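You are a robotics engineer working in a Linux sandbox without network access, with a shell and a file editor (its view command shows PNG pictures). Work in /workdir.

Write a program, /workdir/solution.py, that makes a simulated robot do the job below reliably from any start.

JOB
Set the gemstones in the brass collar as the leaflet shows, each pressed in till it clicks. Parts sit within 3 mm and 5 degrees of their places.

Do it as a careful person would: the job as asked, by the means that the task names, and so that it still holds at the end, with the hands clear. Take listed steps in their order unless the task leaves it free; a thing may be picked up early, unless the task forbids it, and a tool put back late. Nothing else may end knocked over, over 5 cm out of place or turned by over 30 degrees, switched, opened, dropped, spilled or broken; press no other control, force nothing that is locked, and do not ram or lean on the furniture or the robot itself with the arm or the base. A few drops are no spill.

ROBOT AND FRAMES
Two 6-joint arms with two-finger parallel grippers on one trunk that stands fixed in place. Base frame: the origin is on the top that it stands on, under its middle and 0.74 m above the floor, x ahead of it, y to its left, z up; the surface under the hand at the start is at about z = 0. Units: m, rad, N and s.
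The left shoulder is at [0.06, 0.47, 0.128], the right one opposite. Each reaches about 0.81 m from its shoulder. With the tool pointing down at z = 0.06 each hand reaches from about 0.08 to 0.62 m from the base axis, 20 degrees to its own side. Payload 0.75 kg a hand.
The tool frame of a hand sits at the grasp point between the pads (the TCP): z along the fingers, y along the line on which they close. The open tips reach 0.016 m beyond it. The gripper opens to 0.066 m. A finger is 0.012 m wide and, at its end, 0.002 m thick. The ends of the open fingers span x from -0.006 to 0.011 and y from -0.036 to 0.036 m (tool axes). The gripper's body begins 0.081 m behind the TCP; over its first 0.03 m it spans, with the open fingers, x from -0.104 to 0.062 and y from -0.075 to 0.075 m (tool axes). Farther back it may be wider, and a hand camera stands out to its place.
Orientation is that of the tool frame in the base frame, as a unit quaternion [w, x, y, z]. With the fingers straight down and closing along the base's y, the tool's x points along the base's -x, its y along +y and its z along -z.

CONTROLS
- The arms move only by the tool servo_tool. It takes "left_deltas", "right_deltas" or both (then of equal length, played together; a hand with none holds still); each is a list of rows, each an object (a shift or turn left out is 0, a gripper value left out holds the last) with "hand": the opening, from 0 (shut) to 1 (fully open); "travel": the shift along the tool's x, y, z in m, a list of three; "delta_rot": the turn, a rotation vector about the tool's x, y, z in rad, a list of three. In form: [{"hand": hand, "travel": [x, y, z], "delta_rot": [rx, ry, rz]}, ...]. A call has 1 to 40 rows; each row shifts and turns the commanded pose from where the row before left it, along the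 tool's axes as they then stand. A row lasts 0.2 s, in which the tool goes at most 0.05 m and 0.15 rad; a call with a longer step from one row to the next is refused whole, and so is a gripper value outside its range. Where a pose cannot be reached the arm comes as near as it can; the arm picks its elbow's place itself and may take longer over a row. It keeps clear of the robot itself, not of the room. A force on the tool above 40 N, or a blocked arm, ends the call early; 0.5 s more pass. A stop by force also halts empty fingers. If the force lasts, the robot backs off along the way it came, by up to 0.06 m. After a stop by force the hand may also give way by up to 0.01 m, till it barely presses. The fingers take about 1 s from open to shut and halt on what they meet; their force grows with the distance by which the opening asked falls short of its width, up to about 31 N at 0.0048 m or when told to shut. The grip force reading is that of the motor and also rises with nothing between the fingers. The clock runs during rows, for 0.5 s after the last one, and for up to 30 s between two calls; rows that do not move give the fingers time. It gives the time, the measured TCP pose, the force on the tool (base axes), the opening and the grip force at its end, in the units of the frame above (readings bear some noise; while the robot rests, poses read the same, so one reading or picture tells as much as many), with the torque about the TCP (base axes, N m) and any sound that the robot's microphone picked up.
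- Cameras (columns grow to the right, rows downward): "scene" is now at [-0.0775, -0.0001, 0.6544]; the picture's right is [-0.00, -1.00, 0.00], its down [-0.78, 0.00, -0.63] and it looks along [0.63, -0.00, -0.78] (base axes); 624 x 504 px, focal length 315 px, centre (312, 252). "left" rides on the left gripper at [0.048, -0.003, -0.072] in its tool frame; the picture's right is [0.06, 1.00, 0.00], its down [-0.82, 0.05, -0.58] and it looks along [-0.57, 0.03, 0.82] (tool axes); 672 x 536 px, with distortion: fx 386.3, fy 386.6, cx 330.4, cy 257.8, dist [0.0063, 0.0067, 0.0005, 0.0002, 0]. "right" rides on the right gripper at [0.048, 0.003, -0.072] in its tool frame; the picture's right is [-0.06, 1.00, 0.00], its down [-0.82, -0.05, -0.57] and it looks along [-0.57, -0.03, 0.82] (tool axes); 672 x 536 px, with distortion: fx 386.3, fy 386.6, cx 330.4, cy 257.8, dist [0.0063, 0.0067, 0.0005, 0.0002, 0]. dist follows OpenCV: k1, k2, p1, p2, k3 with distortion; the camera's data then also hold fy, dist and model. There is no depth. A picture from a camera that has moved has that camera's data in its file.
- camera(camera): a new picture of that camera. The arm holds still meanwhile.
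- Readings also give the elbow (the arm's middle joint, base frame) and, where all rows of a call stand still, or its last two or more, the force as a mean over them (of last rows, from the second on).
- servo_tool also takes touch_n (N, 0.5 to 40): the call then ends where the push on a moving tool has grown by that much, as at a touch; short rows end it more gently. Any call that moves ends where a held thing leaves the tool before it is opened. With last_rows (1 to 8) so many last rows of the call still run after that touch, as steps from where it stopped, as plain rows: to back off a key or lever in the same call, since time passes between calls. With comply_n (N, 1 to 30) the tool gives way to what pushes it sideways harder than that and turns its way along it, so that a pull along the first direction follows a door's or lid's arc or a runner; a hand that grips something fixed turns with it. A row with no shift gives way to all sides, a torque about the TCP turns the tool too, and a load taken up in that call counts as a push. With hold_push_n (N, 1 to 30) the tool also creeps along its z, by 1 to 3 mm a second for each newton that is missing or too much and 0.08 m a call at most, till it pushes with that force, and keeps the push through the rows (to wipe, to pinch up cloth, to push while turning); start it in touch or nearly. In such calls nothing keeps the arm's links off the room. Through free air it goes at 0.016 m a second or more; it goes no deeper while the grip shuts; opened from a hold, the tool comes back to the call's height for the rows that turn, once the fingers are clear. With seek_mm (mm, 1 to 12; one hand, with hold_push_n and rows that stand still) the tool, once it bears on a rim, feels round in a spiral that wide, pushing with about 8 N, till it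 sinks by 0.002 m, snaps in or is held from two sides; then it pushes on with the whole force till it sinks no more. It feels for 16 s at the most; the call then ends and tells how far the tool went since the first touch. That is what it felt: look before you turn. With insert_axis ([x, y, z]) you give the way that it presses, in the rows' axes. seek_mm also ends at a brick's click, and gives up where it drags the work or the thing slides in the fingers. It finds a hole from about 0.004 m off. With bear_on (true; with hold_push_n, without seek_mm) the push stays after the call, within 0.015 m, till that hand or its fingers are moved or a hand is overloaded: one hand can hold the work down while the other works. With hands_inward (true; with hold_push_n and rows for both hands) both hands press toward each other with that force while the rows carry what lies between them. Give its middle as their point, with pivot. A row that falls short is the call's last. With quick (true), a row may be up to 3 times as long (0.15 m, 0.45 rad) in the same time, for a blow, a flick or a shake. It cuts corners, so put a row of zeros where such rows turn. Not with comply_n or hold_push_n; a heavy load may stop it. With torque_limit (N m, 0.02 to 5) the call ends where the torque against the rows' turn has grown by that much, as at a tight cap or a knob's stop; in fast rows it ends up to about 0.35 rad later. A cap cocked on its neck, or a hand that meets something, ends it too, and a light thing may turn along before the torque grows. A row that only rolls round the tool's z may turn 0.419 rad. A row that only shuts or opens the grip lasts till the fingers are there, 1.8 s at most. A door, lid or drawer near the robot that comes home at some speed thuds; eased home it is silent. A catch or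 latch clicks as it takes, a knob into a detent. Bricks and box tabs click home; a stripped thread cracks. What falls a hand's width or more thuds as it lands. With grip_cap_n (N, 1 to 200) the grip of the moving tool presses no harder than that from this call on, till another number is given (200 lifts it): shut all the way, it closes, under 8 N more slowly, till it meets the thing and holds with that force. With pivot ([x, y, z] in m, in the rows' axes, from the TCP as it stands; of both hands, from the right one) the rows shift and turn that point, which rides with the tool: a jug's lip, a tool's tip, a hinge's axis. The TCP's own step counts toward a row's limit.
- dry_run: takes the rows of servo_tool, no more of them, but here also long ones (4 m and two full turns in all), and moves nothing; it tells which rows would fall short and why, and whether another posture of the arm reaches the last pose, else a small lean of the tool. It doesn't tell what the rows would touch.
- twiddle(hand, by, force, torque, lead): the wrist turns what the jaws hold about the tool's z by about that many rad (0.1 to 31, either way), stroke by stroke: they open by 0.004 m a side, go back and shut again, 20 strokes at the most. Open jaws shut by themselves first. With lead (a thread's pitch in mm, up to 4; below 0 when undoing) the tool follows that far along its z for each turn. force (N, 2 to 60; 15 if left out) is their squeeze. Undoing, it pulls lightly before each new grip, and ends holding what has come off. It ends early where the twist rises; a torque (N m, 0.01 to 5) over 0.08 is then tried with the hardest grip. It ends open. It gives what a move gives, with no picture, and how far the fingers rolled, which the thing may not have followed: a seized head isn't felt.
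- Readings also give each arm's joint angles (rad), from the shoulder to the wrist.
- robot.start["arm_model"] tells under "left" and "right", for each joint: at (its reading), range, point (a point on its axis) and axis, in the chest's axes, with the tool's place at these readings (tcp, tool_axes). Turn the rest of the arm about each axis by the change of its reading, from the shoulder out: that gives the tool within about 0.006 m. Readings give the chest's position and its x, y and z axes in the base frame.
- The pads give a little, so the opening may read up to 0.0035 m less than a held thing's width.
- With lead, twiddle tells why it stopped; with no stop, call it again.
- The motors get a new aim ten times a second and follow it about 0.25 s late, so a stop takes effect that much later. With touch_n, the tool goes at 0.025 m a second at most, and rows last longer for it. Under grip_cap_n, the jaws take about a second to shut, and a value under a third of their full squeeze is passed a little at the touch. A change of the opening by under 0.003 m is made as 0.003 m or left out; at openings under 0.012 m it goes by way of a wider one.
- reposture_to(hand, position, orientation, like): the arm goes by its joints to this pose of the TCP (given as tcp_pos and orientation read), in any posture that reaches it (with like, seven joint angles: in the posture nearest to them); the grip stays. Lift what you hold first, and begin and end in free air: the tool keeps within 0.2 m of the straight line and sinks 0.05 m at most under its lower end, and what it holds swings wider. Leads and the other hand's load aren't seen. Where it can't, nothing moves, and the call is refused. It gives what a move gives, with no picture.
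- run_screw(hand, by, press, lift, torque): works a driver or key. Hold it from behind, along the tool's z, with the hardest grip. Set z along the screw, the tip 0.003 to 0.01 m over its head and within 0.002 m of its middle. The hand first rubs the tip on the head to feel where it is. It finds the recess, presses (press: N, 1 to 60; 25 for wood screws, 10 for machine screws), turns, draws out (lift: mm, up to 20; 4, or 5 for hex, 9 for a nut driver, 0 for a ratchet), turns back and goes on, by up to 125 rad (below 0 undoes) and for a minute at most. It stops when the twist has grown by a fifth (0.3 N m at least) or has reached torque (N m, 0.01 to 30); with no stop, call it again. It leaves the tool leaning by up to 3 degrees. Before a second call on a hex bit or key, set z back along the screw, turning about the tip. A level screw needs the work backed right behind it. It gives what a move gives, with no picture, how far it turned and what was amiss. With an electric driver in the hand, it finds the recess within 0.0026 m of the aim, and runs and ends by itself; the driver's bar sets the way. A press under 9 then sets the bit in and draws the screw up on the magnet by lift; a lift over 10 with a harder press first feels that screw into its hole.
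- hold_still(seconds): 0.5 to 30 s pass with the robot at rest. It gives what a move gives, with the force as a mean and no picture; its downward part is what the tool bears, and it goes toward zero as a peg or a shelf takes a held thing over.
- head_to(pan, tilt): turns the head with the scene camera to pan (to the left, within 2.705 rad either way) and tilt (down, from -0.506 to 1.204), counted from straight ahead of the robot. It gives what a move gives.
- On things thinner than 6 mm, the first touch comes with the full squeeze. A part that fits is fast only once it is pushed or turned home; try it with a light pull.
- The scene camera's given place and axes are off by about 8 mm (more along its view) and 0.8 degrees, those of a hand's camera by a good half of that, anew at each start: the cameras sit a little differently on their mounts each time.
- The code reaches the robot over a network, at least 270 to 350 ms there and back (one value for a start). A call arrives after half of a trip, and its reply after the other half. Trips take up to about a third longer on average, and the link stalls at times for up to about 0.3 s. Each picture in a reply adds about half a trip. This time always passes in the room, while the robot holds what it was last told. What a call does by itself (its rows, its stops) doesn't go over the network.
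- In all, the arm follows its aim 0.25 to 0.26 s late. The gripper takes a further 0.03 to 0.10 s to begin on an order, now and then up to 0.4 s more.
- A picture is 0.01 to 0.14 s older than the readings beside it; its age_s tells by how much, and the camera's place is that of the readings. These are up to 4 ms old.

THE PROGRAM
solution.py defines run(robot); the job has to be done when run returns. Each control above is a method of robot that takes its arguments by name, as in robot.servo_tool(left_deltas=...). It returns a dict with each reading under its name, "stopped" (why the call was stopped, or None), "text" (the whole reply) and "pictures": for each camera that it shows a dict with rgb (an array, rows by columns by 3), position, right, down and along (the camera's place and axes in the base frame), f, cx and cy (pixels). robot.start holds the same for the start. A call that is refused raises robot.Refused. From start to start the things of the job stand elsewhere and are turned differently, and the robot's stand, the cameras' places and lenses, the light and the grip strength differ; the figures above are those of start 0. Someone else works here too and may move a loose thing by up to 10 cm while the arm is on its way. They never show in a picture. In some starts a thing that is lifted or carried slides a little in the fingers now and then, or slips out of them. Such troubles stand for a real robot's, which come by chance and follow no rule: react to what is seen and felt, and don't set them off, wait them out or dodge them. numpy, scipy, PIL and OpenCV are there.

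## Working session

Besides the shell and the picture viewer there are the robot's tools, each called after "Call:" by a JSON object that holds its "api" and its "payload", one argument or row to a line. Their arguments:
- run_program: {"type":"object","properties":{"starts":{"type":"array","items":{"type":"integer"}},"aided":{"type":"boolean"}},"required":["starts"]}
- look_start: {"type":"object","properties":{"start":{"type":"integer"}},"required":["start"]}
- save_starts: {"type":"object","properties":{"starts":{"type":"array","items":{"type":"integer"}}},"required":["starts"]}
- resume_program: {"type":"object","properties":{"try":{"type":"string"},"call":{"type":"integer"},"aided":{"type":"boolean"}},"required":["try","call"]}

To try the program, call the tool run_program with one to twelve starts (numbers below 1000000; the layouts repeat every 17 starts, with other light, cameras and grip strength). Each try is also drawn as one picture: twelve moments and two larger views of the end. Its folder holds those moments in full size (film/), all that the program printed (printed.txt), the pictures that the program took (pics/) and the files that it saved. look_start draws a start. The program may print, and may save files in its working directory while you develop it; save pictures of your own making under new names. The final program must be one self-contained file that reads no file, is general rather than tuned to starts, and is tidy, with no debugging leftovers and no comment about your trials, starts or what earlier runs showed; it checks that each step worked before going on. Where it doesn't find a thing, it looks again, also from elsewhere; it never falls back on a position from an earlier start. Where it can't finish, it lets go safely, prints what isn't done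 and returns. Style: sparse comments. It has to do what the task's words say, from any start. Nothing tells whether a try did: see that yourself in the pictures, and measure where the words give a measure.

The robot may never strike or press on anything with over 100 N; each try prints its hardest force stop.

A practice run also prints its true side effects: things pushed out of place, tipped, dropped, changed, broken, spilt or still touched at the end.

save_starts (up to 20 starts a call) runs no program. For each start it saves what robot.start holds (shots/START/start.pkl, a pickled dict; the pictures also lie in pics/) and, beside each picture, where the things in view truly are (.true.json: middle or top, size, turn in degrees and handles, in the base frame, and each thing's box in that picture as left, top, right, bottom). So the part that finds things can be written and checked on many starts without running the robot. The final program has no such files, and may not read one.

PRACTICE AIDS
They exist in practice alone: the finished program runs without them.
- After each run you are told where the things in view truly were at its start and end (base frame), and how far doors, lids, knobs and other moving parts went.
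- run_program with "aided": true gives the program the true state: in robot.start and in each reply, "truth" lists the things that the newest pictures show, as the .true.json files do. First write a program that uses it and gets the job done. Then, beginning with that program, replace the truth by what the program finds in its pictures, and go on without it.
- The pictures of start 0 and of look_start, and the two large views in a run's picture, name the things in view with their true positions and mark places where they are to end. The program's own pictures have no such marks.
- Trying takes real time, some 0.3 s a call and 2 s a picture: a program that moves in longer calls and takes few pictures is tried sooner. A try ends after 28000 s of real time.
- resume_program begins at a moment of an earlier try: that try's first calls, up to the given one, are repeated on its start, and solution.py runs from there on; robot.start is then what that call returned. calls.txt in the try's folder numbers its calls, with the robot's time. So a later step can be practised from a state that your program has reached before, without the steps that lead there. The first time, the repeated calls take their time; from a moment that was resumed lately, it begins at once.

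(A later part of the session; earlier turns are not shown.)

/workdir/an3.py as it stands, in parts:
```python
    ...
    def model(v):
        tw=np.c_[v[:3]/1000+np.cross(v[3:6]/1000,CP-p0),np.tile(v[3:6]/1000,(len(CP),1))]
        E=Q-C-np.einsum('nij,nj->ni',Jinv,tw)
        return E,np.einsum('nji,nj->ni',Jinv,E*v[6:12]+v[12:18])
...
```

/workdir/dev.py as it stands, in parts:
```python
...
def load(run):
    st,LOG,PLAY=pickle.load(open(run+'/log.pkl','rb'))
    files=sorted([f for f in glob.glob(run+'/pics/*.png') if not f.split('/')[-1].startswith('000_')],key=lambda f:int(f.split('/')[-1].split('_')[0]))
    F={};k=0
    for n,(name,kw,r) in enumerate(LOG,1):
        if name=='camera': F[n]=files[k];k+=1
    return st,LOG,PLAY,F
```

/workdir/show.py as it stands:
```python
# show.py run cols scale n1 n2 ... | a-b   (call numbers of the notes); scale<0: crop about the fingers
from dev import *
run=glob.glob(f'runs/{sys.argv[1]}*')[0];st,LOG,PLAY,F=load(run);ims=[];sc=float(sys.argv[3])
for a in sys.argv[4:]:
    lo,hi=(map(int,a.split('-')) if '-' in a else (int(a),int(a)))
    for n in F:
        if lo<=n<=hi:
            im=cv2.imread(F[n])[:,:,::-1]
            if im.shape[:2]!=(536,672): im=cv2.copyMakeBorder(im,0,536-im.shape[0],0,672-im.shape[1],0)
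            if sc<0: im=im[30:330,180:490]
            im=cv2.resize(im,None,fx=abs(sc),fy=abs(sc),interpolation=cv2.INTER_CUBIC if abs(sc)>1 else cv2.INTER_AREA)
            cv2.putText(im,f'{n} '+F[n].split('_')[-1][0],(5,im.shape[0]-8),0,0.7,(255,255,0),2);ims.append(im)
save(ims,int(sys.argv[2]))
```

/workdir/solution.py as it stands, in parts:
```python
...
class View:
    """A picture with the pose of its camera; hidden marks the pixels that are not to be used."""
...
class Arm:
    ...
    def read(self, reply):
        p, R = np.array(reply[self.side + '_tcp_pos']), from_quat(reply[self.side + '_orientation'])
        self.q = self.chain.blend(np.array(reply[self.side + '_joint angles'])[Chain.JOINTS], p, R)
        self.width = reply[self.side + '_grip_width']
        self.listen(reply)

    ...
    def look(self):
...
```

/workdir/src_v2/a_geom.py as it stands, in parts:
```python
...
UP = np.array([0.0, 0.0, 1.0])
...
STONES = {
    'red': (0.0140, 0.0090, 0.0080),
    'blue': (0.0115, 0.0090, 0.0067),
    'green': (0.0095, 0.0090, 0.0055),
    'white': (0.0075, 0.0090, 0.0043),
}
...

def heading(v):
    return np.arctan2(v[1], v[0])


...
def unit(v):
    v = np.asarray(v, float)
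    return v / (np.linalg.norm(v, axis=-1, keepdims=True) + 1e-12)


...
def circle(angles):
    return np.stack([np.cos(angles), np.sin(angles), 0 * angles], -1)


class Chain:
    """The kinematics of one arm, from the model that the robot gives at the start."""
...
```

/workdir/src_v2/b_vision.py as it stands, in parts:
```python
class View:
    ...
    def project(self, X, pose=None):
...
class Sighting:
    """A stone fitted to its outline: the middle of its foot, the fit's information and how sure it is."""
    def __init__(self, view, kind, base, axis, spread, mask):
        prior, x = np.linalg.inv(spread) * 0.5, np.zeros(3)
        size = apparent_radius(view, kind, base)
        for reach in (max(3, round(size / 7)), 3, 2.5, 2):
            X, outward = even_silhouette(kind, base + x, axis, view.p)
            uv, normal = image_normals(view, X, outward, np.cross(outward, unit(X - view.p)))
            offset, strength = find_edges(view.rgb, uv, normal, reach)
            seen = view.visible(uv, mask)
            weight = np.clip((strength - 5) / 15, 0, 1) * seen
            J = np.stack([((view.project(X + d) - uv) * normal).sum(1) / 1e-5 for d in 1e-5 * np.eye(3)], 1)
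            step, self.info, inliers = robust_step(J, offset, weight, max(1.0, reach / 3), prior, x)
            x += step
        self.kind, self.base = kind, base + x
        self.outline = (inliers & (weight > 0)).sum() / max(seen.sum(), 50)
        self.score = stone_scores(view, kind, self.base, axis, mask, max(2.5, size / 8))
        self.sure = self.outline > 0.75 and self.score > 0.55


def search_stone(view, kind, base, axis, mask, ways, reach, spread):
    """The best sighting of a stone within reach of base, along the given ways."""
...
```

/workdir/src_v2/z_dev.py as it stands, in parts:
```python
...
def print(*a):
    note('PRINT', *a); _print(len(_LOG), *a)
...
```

View /workdir/start0/pics/000_scene.png

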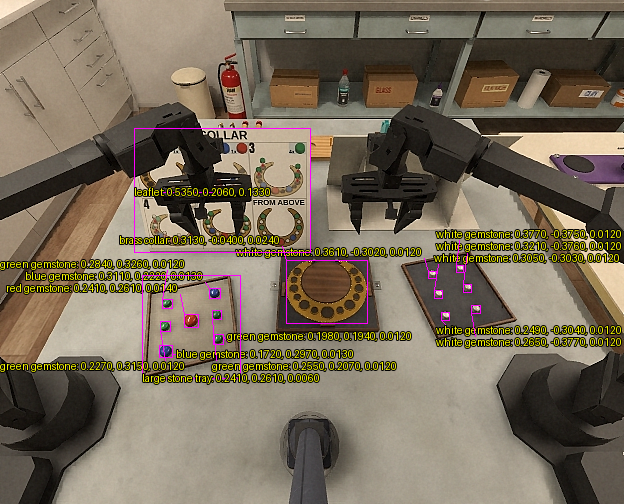

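```bash
cd /workdir; python3 show.py 019_start29 5 -1.2 57-75 224-241 602-612 750-760 844-860; python3 - <<'E'
from dev import *
st,LOG,PLAY,F=load('runs/019_start29')
n=sorted(F)[20]
print(json.dumps(LOG[n-1][2]['truth'])[:1500])
print(len(F))
E
```

```text
[{"name": "red gemstone", "centre": [0.251, 0.014, 0.03], "size": [0.028, 0.028, 0.017], "yaw": 108.0, "tilt": 175, "foot_top_z": [0.02, 0.039]}, {"name": "white gemstone", "centre": [0.15, -0.227, 0.012], "size": [0.015, 0.015, 0.013], "yaw": -72.0, "tilt": 0, "foot_top_z": [0.005, 0.018]}, {"name": "white gemstone", "centre": [0.173, -0.299, 0.012], "size": [0.015, 0.015, 0.013], "yaw": -72.0, "tilt": 0, "foot_top_z": [0.005, 0.018]}, {"name": "blue gemstone", "centre": [0.35, 0.188, 0.013], "size": [0.023, 0.023, 0.016], "yaw": -99.0, "tilt": 0, "foot_top_z": [0.005, 0.021]}, {"name": "blue gemstone", "centre": [0.251, 0.311, 0.013], "size": [0.023, 0.023, 0.016], "yaw": -99.0, "tilt": 0, "foot_top_z": [0.005, 0.021]}, {"name": "white gemstone", "centre": [0.205, -0.221, 0.012], "size": [0.015, 0.015, 0.013], "yaw": -72.0, "tilt": 0, "foot_top_z": [0.005, 0.018]}, {"name": "white gemstone", "centre": [0.228, -0.292, 0.012], "size": [0.015, 0.015, 0.013], "yaw": -72.0, "tilt": 0, "foot_top_z": [0.005, 0.018]}, {"name": "green gemstone", "centre": [0.366, 0.293, 0.012], "size": [0.019, 0.019, 0.014], "yaw": -99.0, "tilt": 0, "foot_top_z": [0.005, 0.02]}, {"name": "green gemstone", "centre": [0.235, 0.205, 0.012], "size": [0.019, 0.019, 0.014], "yaw": -99.0, "tilt": 0, "foot_top_z": [0.005, 0.02]}, {"name": "white gemstone", "centre": [0.261, -0.215, 0.012], "size": [0.015, 0.015, 0.013], "yaw": -72.0, "tilt": 0, "foot_top_z": [0.005, 0.018]}, {"name": "white gemstone", "cent
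210
```

View /workdir/tmp/a.png

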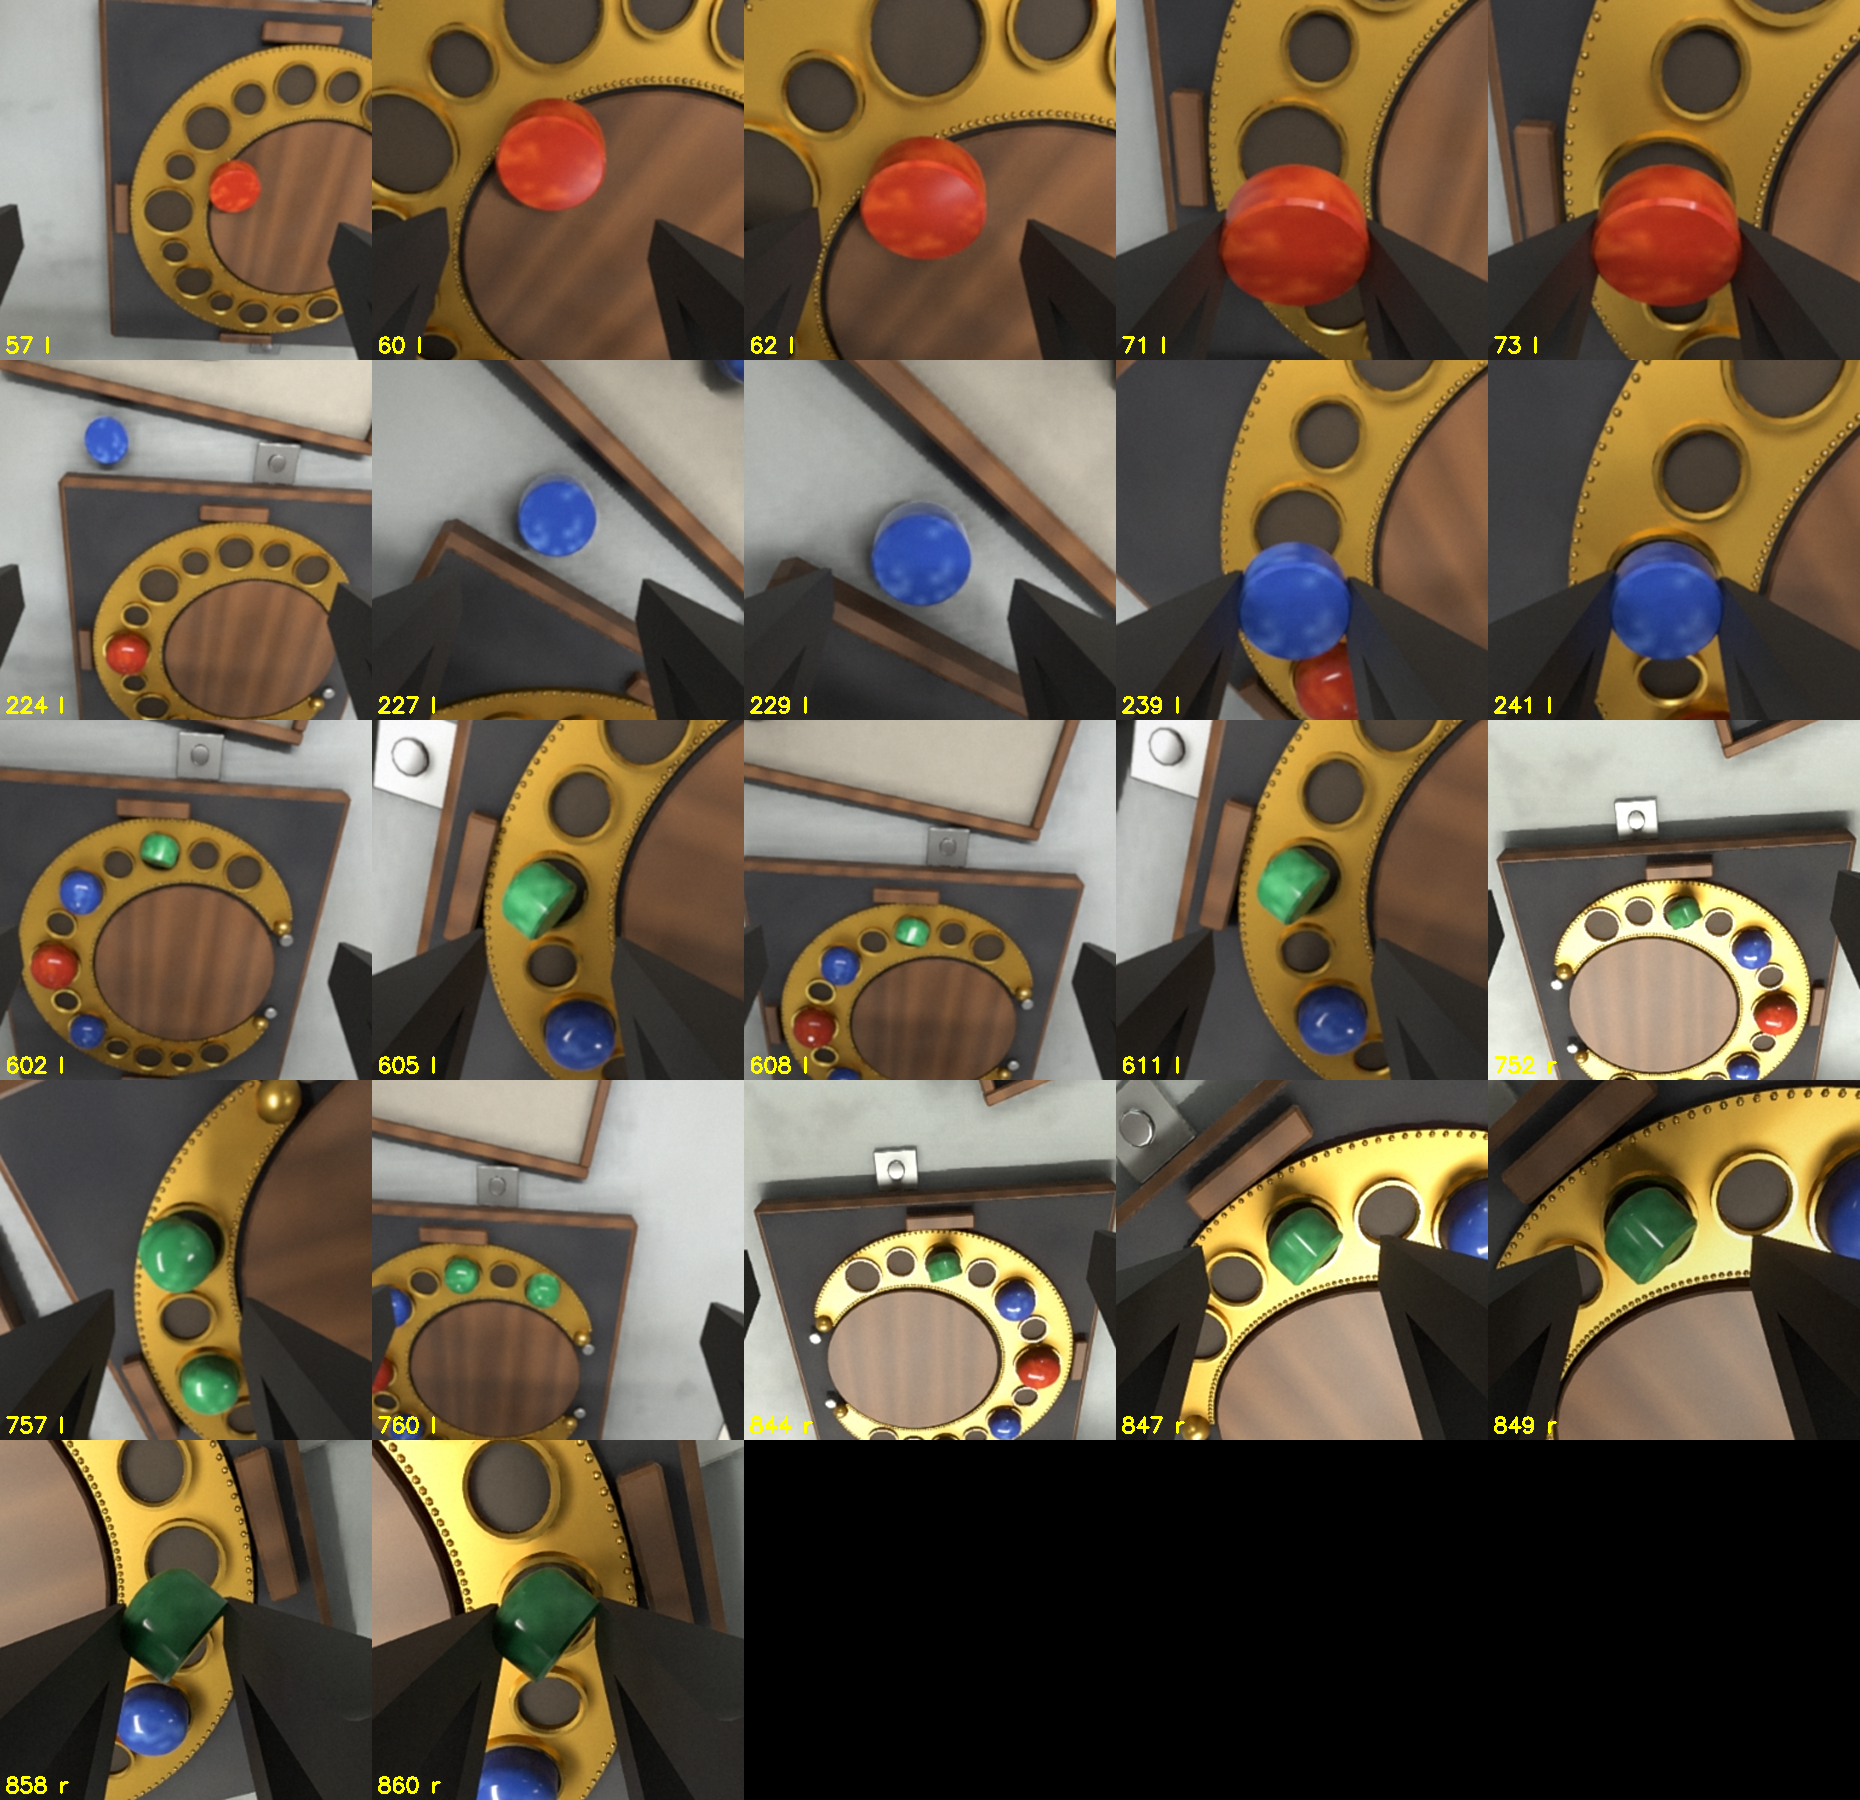

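```bash
cd /workdir; python3 show.py 019_start25 4 0.7 617-622 634-640 651 706-712 722 749-755 888 ; python3 - <<'E'
from dev import *
st,LOG,PLAY,F=load('runs/019_start29')
c=Chain(st,'left');print(c.limits,c.points,c.axes,c.tcp,c.at)
E
ls runs/019_start29 runs/019_start29/film
```

```text
[[-3.05433  3.05433]
 [-1.81514  1.22173]
 [ 0.03491  3.10669]
 [-3.05433  3.05433]
 [-1.8326   2.19911]
 [-3.05433  3.05433]] [[0.06   0.4699 0.08  ]
 [0.06   0.4699 0.128 ]
 [0.1372 0.4034 0.4164]
 [0.2887 0.273  0.4221]
 [0.3644 0.2078 0.4249]
 [0.3635 0.2087 0.3202]] [[ 0.          0.         -1.        ]
 [ 0.65249442  0.75779352  0.        ]
 [ 0.65249442  0.75779352  0.        ]
 [-0.75746335  0.65226844 -0.02819864]
 [ 0.65249403  0.75779307  0.00109999]
 [ 0.00880018 -0.00900019  0.99992077]] [0.3627 0.2096 0.2252] [ 0.71087  0.14347  1.39906 -0.00105  1.61146  0.70878]
runs/019_start29:
calls.txt
film
film.png
log.pkl
notes.txt
pics
printed.txt
solution.py

runs/019_start29/film:
00_0s.png
01_53s.png
02_107s.png
03_224s.png
04_352s.png
05_542s.png
06_740s.png
07_915s.png
08_1129s.png
09_1554s.png
10_1914s.png
11_2291s.png
```

View /workdir/tmp/a.png

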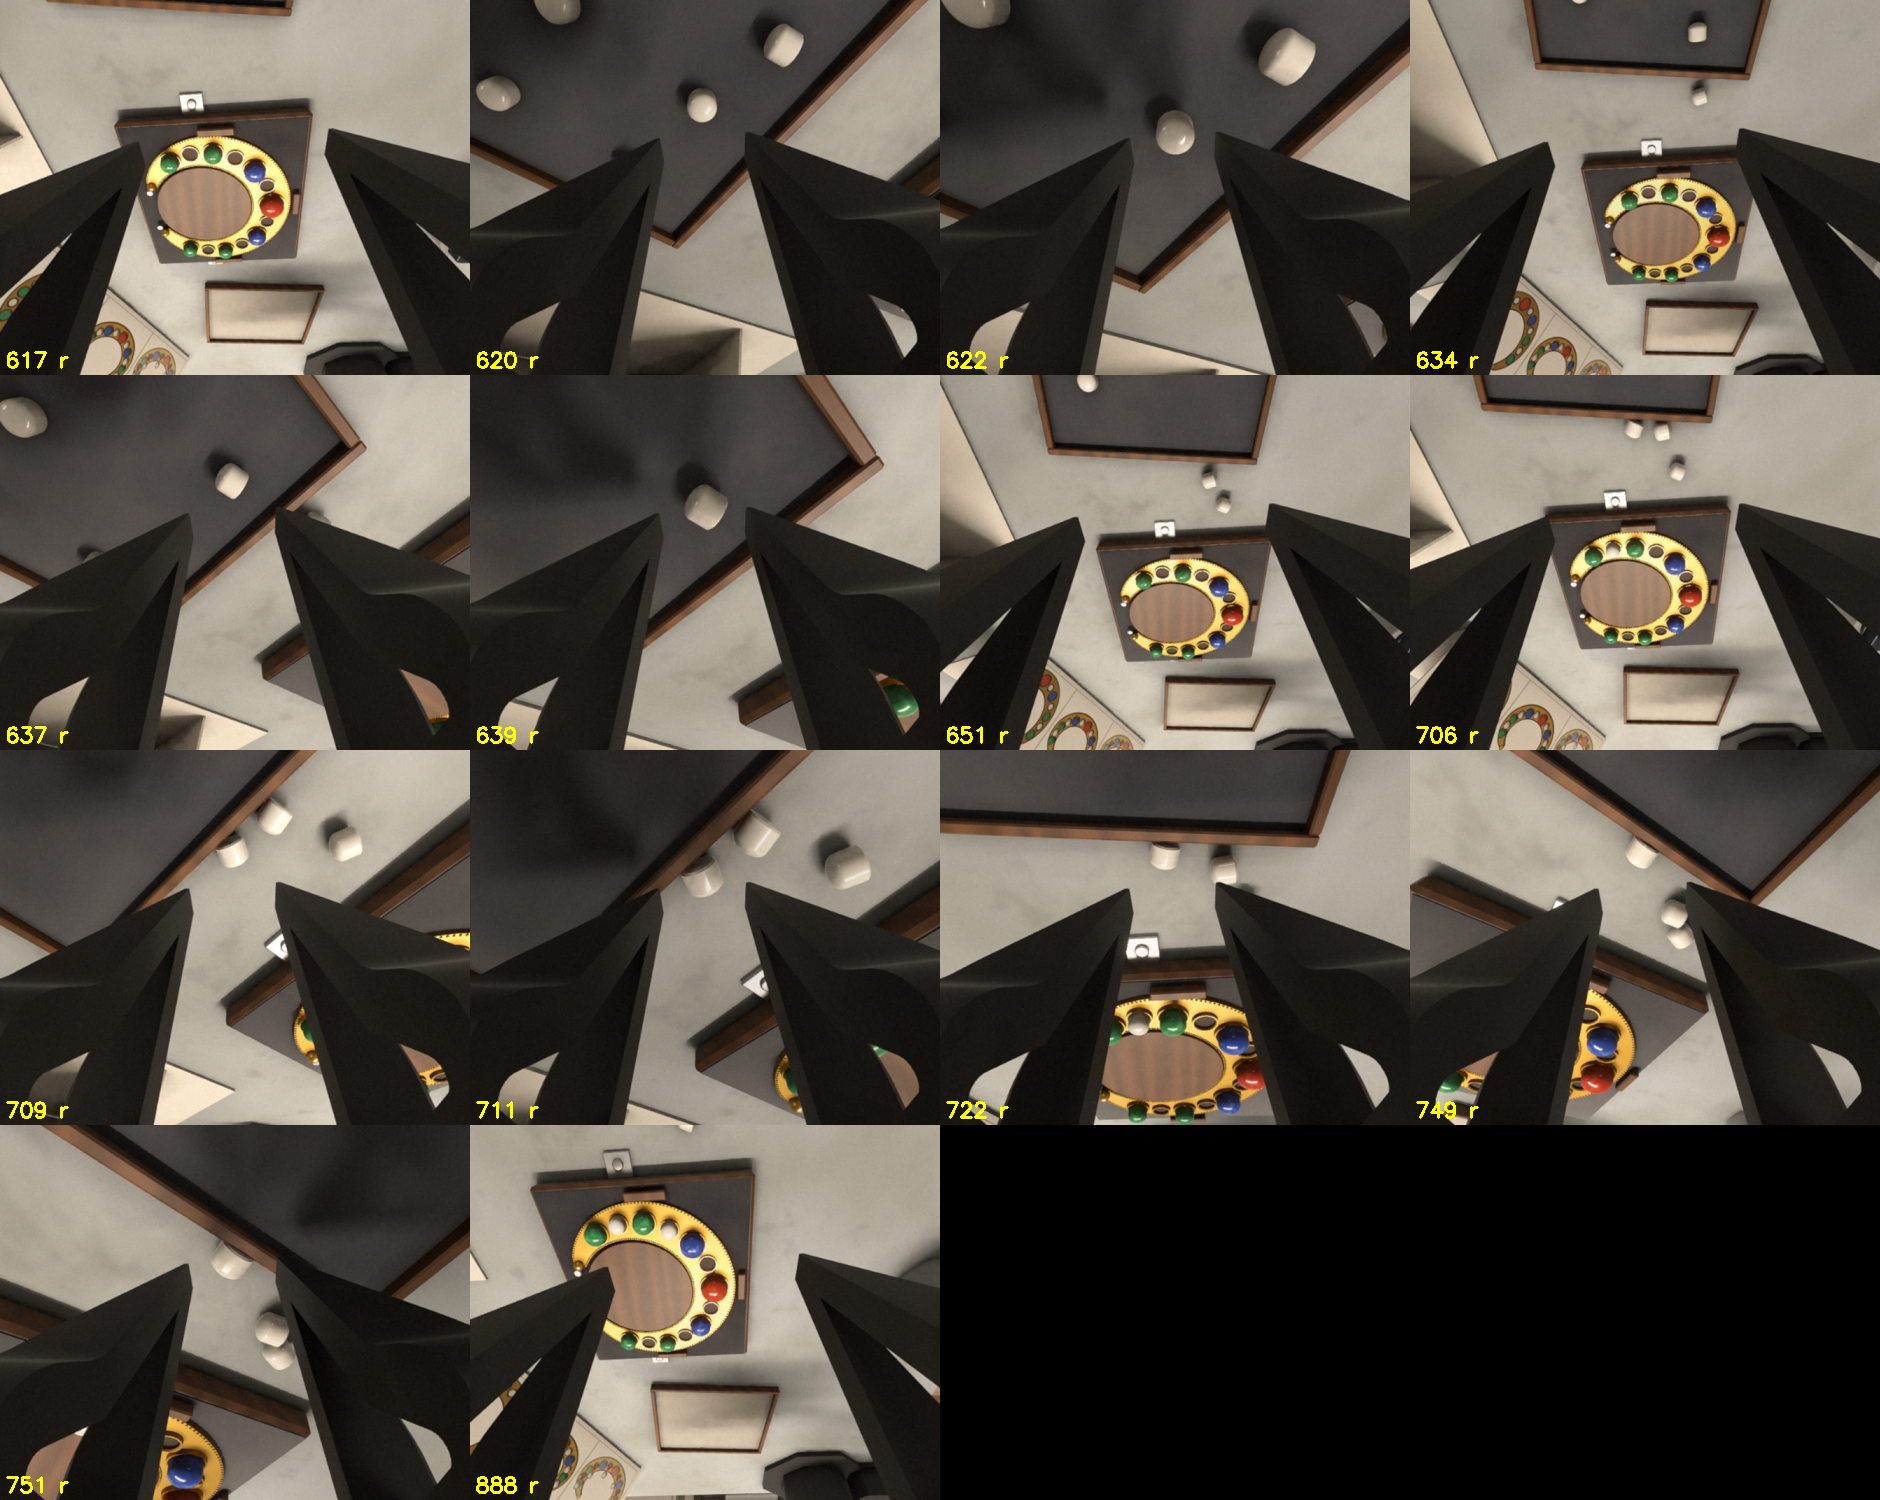

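```bash
cd /workdir; python3 - <<'E'
import cv2,glob,numpy as np
fs=sorted(glob.glob('runs/019_start29/film/*.png'))
ims=[cv2.imread(f) for f in fs[1:5]]
print(ims[0].shape)
g=np.vstack([np.hstack(ims[:2]),np.hstack(ims[2:])])
cv2.imwrite('tmp/a.png',g)
E
```

```text
(400, 640, 3)
```

View /workdir/tmp/a.png

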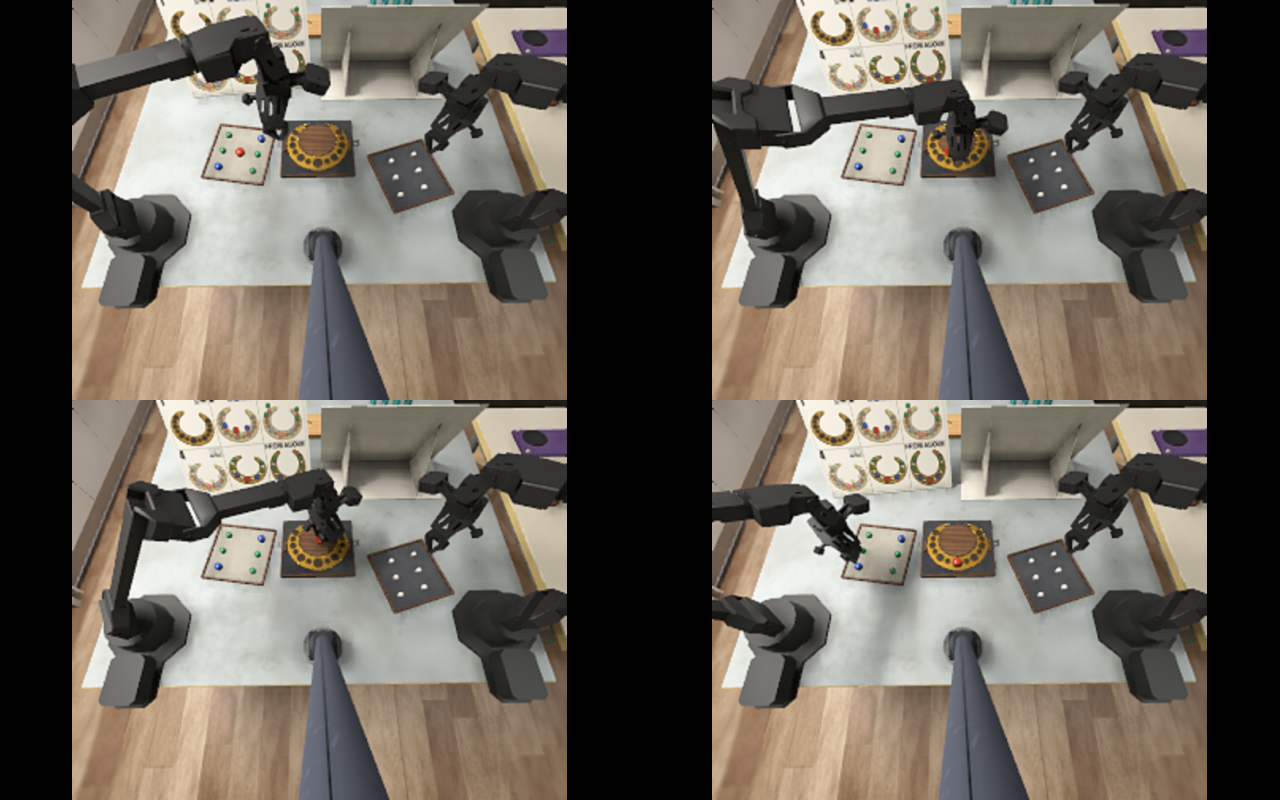

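```bash
cd /workdir; cat > replay.py <<'E'
# replay.py run...: plays a try again from its log; stores the calibrated views and the truth in tmp/<run>.views
import sys,os,pickle,glob,cv2,numpy as np
from dev import load
for run in sys.argv[1:]:
    st,LOG,PLAY,F=load('/workdir/runs/'+run)
    class Fake:
        class Refused(Exception): pass
        start=st; n=0
        def __getattr__(s,name):
            def call(**kw):
                if s.n>=len(LOG): raise KeyboardInterrupt
                nm,k,r=LOG[s.n];s.n+=1
                if nm!=name: print('diverged at',s.n);raise KeyboardInterrupt
                if 'refused' in r: raise s.Refused(r['refused'])
                r=dict(r)
                if name=='camera': r['pictures']={c:dict(p,rgb=cv2.imread(F[s.n])[:,:,::-1]) for c,p in r['pictures'].items()}
                return r
            return call
    G={};exec(open(f'/workdir/runs/{run}/solution.py').read(),G);G['_print']=lambda *a:None
    fake=Fake();V=[];look=G['Arm'].look;jobs=[];init=G['Job'].__init__
    def I(s,*a): jobs.append(s);init(s,*a)
    G['Job'].__init__=I
    def L(s):
        v=look(s);V.append((fake.n,s.side,v,s.width,s.holding,s.model.x[30:34].copy(),list(jobs[0].filled)));return v
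    G['Arm'].look=L
    os.chdir('/workdir/tmp');G['run'](fake);os.chdir('/workdir')
    out=[]
    for n,side,v,w,h,col,filled in V:
        t=LOG[n-1][2].get('truth') or []
        out.append(dict(n=n,side=side,file=F[n],K=v.K,dist=v.dist,p=v.p,R=v.R,hidden=cv2.imencode('.png',v.hidden)[1],width=w,holding=h,collar=col,filled=filled,truth=[x for x in t if 'gem' in x['name'] or 'collar' in x['name']]))
    pickle.dump(out,open(f'/workdir/tmp/{run}.views','wb'));print(run,len(out),fake.n,len(LOG))
E
cat >> dev.py <<'E'
def views(run):
    return pickle.load(open(f'/workdir/tmp/{run}.views','rb'))
def view_of(d):
    v=View.__new__(View);v.rgb=cv2.GaussianBlur(cv2.imread(d['file'])[:,:,::-1].astype(np.float32),(0,0),0.7)
    v.K,v.dist,v.p,v.R=d['K'],d['dist'],d['p'],d['R'];v.hidden=cv2.imdecode(d['hidden'],0);return v
E
(time python3 replay.py 019_start25) 2>&1 | tail -5 & (python3 replay.py 019_start29) 2>&1 | tail -5; wait
```

```text
  File "<string>", line 1049, in set_all
  File "<string>", line 1024, in advance
  File "<string>", line 874, in find
Missing: no loose green stone was found
019_start29 210 1196 1196
019_start25 225 1166 1166

real	0m37.318s
user	0m36.294s
sys	0m0.959s
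```

```bash
cd /workdir; python3 - <<'E'
import re
s=open('src/b_vision.py').read()
s=s.replace("""        self.kind, self.base = kind, base + x
""","""        self.kind, self.base, self.axis = kind, base + x, axis
        self.closeness = (weight / (1 + ((offset - J @ step) / 0.7) ** 2)).sum() / max(seen.sum(), 50)
""")
open('src/b_vision.py','w').write(s)
s=open('src/a_geom.py').read()
s=s.replace('''def heading(v):''','''def rest(kind, axis):
    """The way from the spot on which a stone lies to the middle of its foot, with its dome toward axis."""
    radius, wall, dome = STONES[kind]
    side, dip = radius * np.hypot(*axis[:2]), max(-axis[2], 0)
    return np.r_[-axis[:2] * wall / 2, np.hypot(side, dome * dip) + wall * dip]


def heading(v):''')
open('src/a_geom.py','w').write(s)
E
cat > an17.py <<'E'
from dev import *
import time
def sphere(n):
    z=1-2*np.arange(n)/(n-1);return circle(np.arange(n)*2.39996)*np.sqrt(1-z*z)[:,None]+z[:,None]*UP
def fit_axis(views,kind,mids,key):
    def q(axis):
        ss=[Sighting(v,kind,m-axis*0.0055,axis,np.eye(3)*0.003**2,v.hidden) for v,m in zip(views,mids)]
        return np.mean([key(s) for s in ss])
    A=sphere(120);Q=np.array([q(a) for a in A]);a=A[Q.argmax()]
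    for r in (0.16,0.08):
        B=np.vstack([a,unit(a+r*sphere(10))]);QB=[q(b) for b in B];a=B[np.argmax(QB)]
    far=Q[A@a<0.7].max()
    return a,max(QB),far,Q[0]
ims=[]
for run in sys.argv[1:]:
    V=views(run)
    for d in V:
        if d['holding'] or d['p'][2]>0.18: continue
        v=view_of(d)
        for t in d['truth']:
            if 'gem' not in t['name']: continue
            kind=t['name'].split()[0];c=np.array(t['centre'])+np.r_[d['collar'][:2]-[x for x in d['truth'] if 'collar' in x['name']][0]['centre'][:2],0]*0 if any('collar' in x['name'] for x in d['truth']) else np.array(t['centre'])
            uv=v.project(c)
            if abs(uv[0]-330)>45 or not 90<uv[1]<230 or (t['tilt']<5 and d['n']%7): continue
            s=search_stone(v,kind,c-UP*0.008,UP,v.hidden,np.eye(3)[:2],0.008,np.eye(3)*0.003**2)
            t0=time.time();a,q,far,up=fit_axis([v],kind,[s.base+UP*0.006],lambda s:s.closeness)
            print(d['n'],kind,'true',t['tilt'],'fit %.0f az %.0f q %.2f far %.2f up %.2f'%(np.degrees(np.arccos(a[2])),np.degrees(heading(a)),q,far,up),'upscore %.2f %.2f'%(s.score,s.outline),'%.1fs'%(time.time()-t0))
E
python3 an17.py 019_start25 > tmp/o1 & python3 an17.py 019_start29 > tmp/o2; wait; cat tmp/o1; echo; awk 'NR%2' tmp/o2
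```

```text
42 red true 0 fit 18 az -179 q 0.87 far 0.75 up 0.76 upscore 0.99 0.92 0.4s
63 red true 0 fit 4 az -85 q 0.94 far 0.89 up 0.90 upscore 0.99 1.00 0.5s
98 blue true 0 fit 3 az 20 q 0.83 far 0.72 up 0.78 upscore 0.98 0.93 0.4s
208 blue true 128 fit 11 az 138 q 0.56 far 0.55 up 0.54 upscore 0.99 0.75 0.4s
210 blue true 128 fit 76 az -128 q 0.68 far 0.49 up 0.40 upscore 0.99 0.67 0.4s
220 blue true 152 fit 30 az 164 q 0.82 far 0.70 up 0.47 upscore 1.00 0.72 0.4s
222 blue true 152 fit 30 az 164 q 0.78 far 0.72 up 0.47 upscore 1.00 0.68 0.4s
239 blue true 167 fit 167 az 26 q 0.80 far 0.68 up 0.53 upscore 1.00 0.76 0.4s
263 blue true 179 fit 180 az 0 q 0.82 far 0.81 up 0.81 upscore 1.00 0.94 0.4s
265 blue true 179 fit 180 az 0 q 0.84 far 0.76 up 0.76 upscore 0.99 0.99 0.4s
281 blue true 180 fit 180 az 0 q 0.87 far 0.82 up 0.82 upscore 0.99 0.96 0.4s
283 blue true 180 fit 180 az 180 q 0.83 far 0.70 up 0.70 upscore 1.00 1.00 0.4s
329 green true 0 fit 6 az -28 q 0.79 far 0.73 up 0.75 upscore 0.94 0.93 0.4s
427 green true 0 fit 0 az 0 q 0.87 far 0.85 up 0.87 upscore 0.98 0.99 0.4s
525 green true 0 fit 6 az -28 q 0.79 far 0.71 up 0.76 upscore 0.93 0.96 0.4s
637 white true 90 fit 118 az 83 q 0.68 far 0.65 up 0.46 upscore 0.97 0.81 0.4s
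639 white true 90 fit 123 az -75 q 0.75 far 0.58 up 0.35 upscore 0.88 0.62 0.4s
672 white true 0 fit 0 az 0 q 0.82 far 0.78 up 0.82 upscore 1.00 1.00 0.4s
693 white true 0 fit 0 az 0 q 0.91 far 0.89 up 0.91 upscore 0.98 1.00 0.4s
709 white true 90 fit 57 az 70 q 0.74 far 0.62 up 0.49 upscore 0.72 0.83 0.4s
711 white true 90 fit 92 az 68 q 0.61 far 0.53 up 0.44 upscore 0.64 0.82 0.4s
722 white true 90 fit 64 az 83 q 0.70 far 0.56 up 0.42 upscore 0.53 0.69 0.4s
724 white true 90 fit 131 az -119 q 0.32 far 0.29 up 0.23 upscore 0.42 0.46 0.4s
735 white true 90 fit 96 az 77 q 0.77 far 0.60 up 0.51 upscore 0.74 0.78 0.4s
737 white true 90 fit 98 az -9 q 0.58 far 0.58 up 0.53 upscore 0.64 0.79 0.4s
749 white true 90 fit 77 az 87 q 0.81 far 0.63 up 0.42 upscore 0.58 0.67 0.4s
749 white true 90 fit 123 az 24 q 0.76 far 0.65 up 0.52 upscore 0.64 0.81 0.4s
751 white true 90 fit 43 az 65 q 0.60 far 0.50 up 0.37 upscore 0.64 0.61 0.4s
762 white true 90 fit 84 az 85 q 0.77 far 0.58 up 0.39 upscore 0.60 0.65 0.4s
764 white true 90 fit 79 az 86 q 0.69 far 0.53 up 0.33 upscore 0.58 0.61 0.4s
775 white true 90 fit 68 az 84 q 0.83 far 0.55 up 0.49 upscore 0.55 0.69 0.4s
777 white true 90 fit 83 az -100 q 0.43 far 0.38 up 0.30 upscore 0.46 0.62 0.4s
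788 white true 90 fit 180 az 0 q 0.64 far 0.63 up 0.63 upscore 0.80 0.81 0.4s
790 white true 90 fit 79 az 97 q 0.58 far 0.53 up 0.52 upscore 0.66 0.82 0.4s
798 white true 90 fit 77 az 87 q 0.81 far 0.65 up 0.39 upscore 0.57 0.58 0.4s
800 white true 90 fit 43 az 65 q 0.58 far 0.51 up 0.38 upscore 0.63 0.65 0.4s
811 white true 90 fit 82 az 83 q 0.80 far 0.59 up 0.41 upscore 0.63 0.62 0.4s
813 white true 90 fit 74 az 86 q 0.74 far 0.53 up 0.37 upscore 0.58 0.58 0.4s
825 white true 90 fit 74 az 85 q 0.86 far 0.60 up 0.51 upscore 0.54 0.72 0.4s
827 white true 90 fit 84 az 84 q 0.42 far 0.41 up 0.33 upscore 0.44 0.60 0.4s
1064 white true 0 fit 5 az -32 q 0.80 far 0.75 up 0.75 upscore 0.87 0.99 0.4s
1064 green true 0 fit 135 az -12 q 0.80 far 0.76 up 0.73 upscore 0.97 0.94 0.4s

42 red true 0 fit 3 az 20 q 0.82 far 0.73 up 0.79 upscore 0.99 0.94 0.4s
62 red true 168 fit 169 az 108 q 0.80 far 0.61 up 0.43 upscore 0.98 0.79 0.4s
101 red true 175 fit 172 az -85 q 0.79 far 0.74 up 0.71 upscore 0.99 1.00 0.4s
118 red true 180 fit 177 az 138 q 0.85 far 0.72 up 0.72 upscore 0.99 0.96 0.4s
227 blue true 180 fit 158 az -18 q 0.76 far 0.73 up 0.46 upscore 0.96 0.69 0.4s
272 blue true 180 fit 180 az 0 q 0.87 far 0.82 up 0.82 upscore 0.99 0.94 0.4s
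298 blue true 167 fit 156 az 121 q 0.83 far 0.78 up 0.67 upscore 1.00 0.94 0.4s
316 blue true 167 fit 44 az -82 q 0.71 far 0.64 up 0.61 upscore 0.99 0.90 0.4s
338 blue true 180 fit 176 az 105 q 0.84 far 0.69 up 0.60 upscore 1.00 0.96 0.4s
363 blue true 180 fit 180 az 180 q 0.83 far 0.72 up 0.72 upscore 1.00 0.96 0.4s
409 blue true 180 fit 180 az 0 q 0.83 far 0.74 up 0.74 upscore 1.00 0.97 0.4s
455 blue true 180 fit 180 az 180 q 0.86 far 0.76 up 0.76 upscore 1.00 1.00 0.4s
564 green true 168 fit 20 az -126 q 0.74 far 0.67 up 0.57 upscore 0.98 0.83 0.4s
590 green true 180 fit 5 az -170 q 0.78 far 0.73 up 0.77 upscore 0.96 0.97 0.4s
611 green true 116 fit 118 az 78 q 0.70 far 0.53 up 0.42 upscore 0.88 0.68 0.4s
631 green true 116 fit 93 az -167 q 0.79 far 0.49 up 0.36 upscore 0.74 0.65 0.4s
650 green true 116 fit 98 az -65 q 0.71 far 0.58 up 0.45 upscore 0.90 0.72 0.4s
714 green true 113 fit 12 az -71 q 0.64 far 0.63 up 0.62 upscore 0.64 0.76 0.4s
731 green true 116 fit 94 az -170 q 0.81 far 0.44 up 0.37 upscore 0.73 0.65 0.4s
748 green true 113 fit 104 az -62 q 0.71 far 0.45 up 0.29 upscore 0.60 0.57 0.4s
763 green true 18 fit 163 az 102 q 0.75 far 0.65 up 0.45 upscore 0.89 0.75 0.4s
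784 green true 0 fit 180 az 180 q 0.78 far 0.78 up 0.78 upscore 0.98 0.99 0.4s
849 green true 113 fit 97 az -79 q 0.74 far 0.51 up 0.38 upscore 0.66 0.67 0.4s
873 green true 114 fit 97 az 25 q 0.80 far 0.53 up 0.42 upscore 0.76 0.69 0.4s
891 green true 115 fit 98 az -89 q 0.74 far 0.46 up 0.35 upscore 0.73 0.64 0.4s
907 green true 90 fit 74 az 94 q 0.78 far 0.47 up 0.38 upscore 0.50 0.64 0.4s
924 green true 90 fit 96 az 27 q 0.52 far 0.45 up 0.32 upscore 0.57 0.58 0.4s
939 green true 90 fit 152 az -79 q 0.48 far 0.44 up 0.34 upscore 0.60 0.61 0.4s
955 green true 90 fit 88 az -83 q 0.69 far 0.44 up 0.25 upscore 0.82 0.57 0.4s
990 green true 163 fit 164 az 24 q 0.82 far 0.70 up 0.64 upscore 1.00 0.88 0.4s
1085 green true 0 fit 0 az 0 q 0.75 far 0.73 up 0.75 upscore 0.98 0.99 0.4s
```

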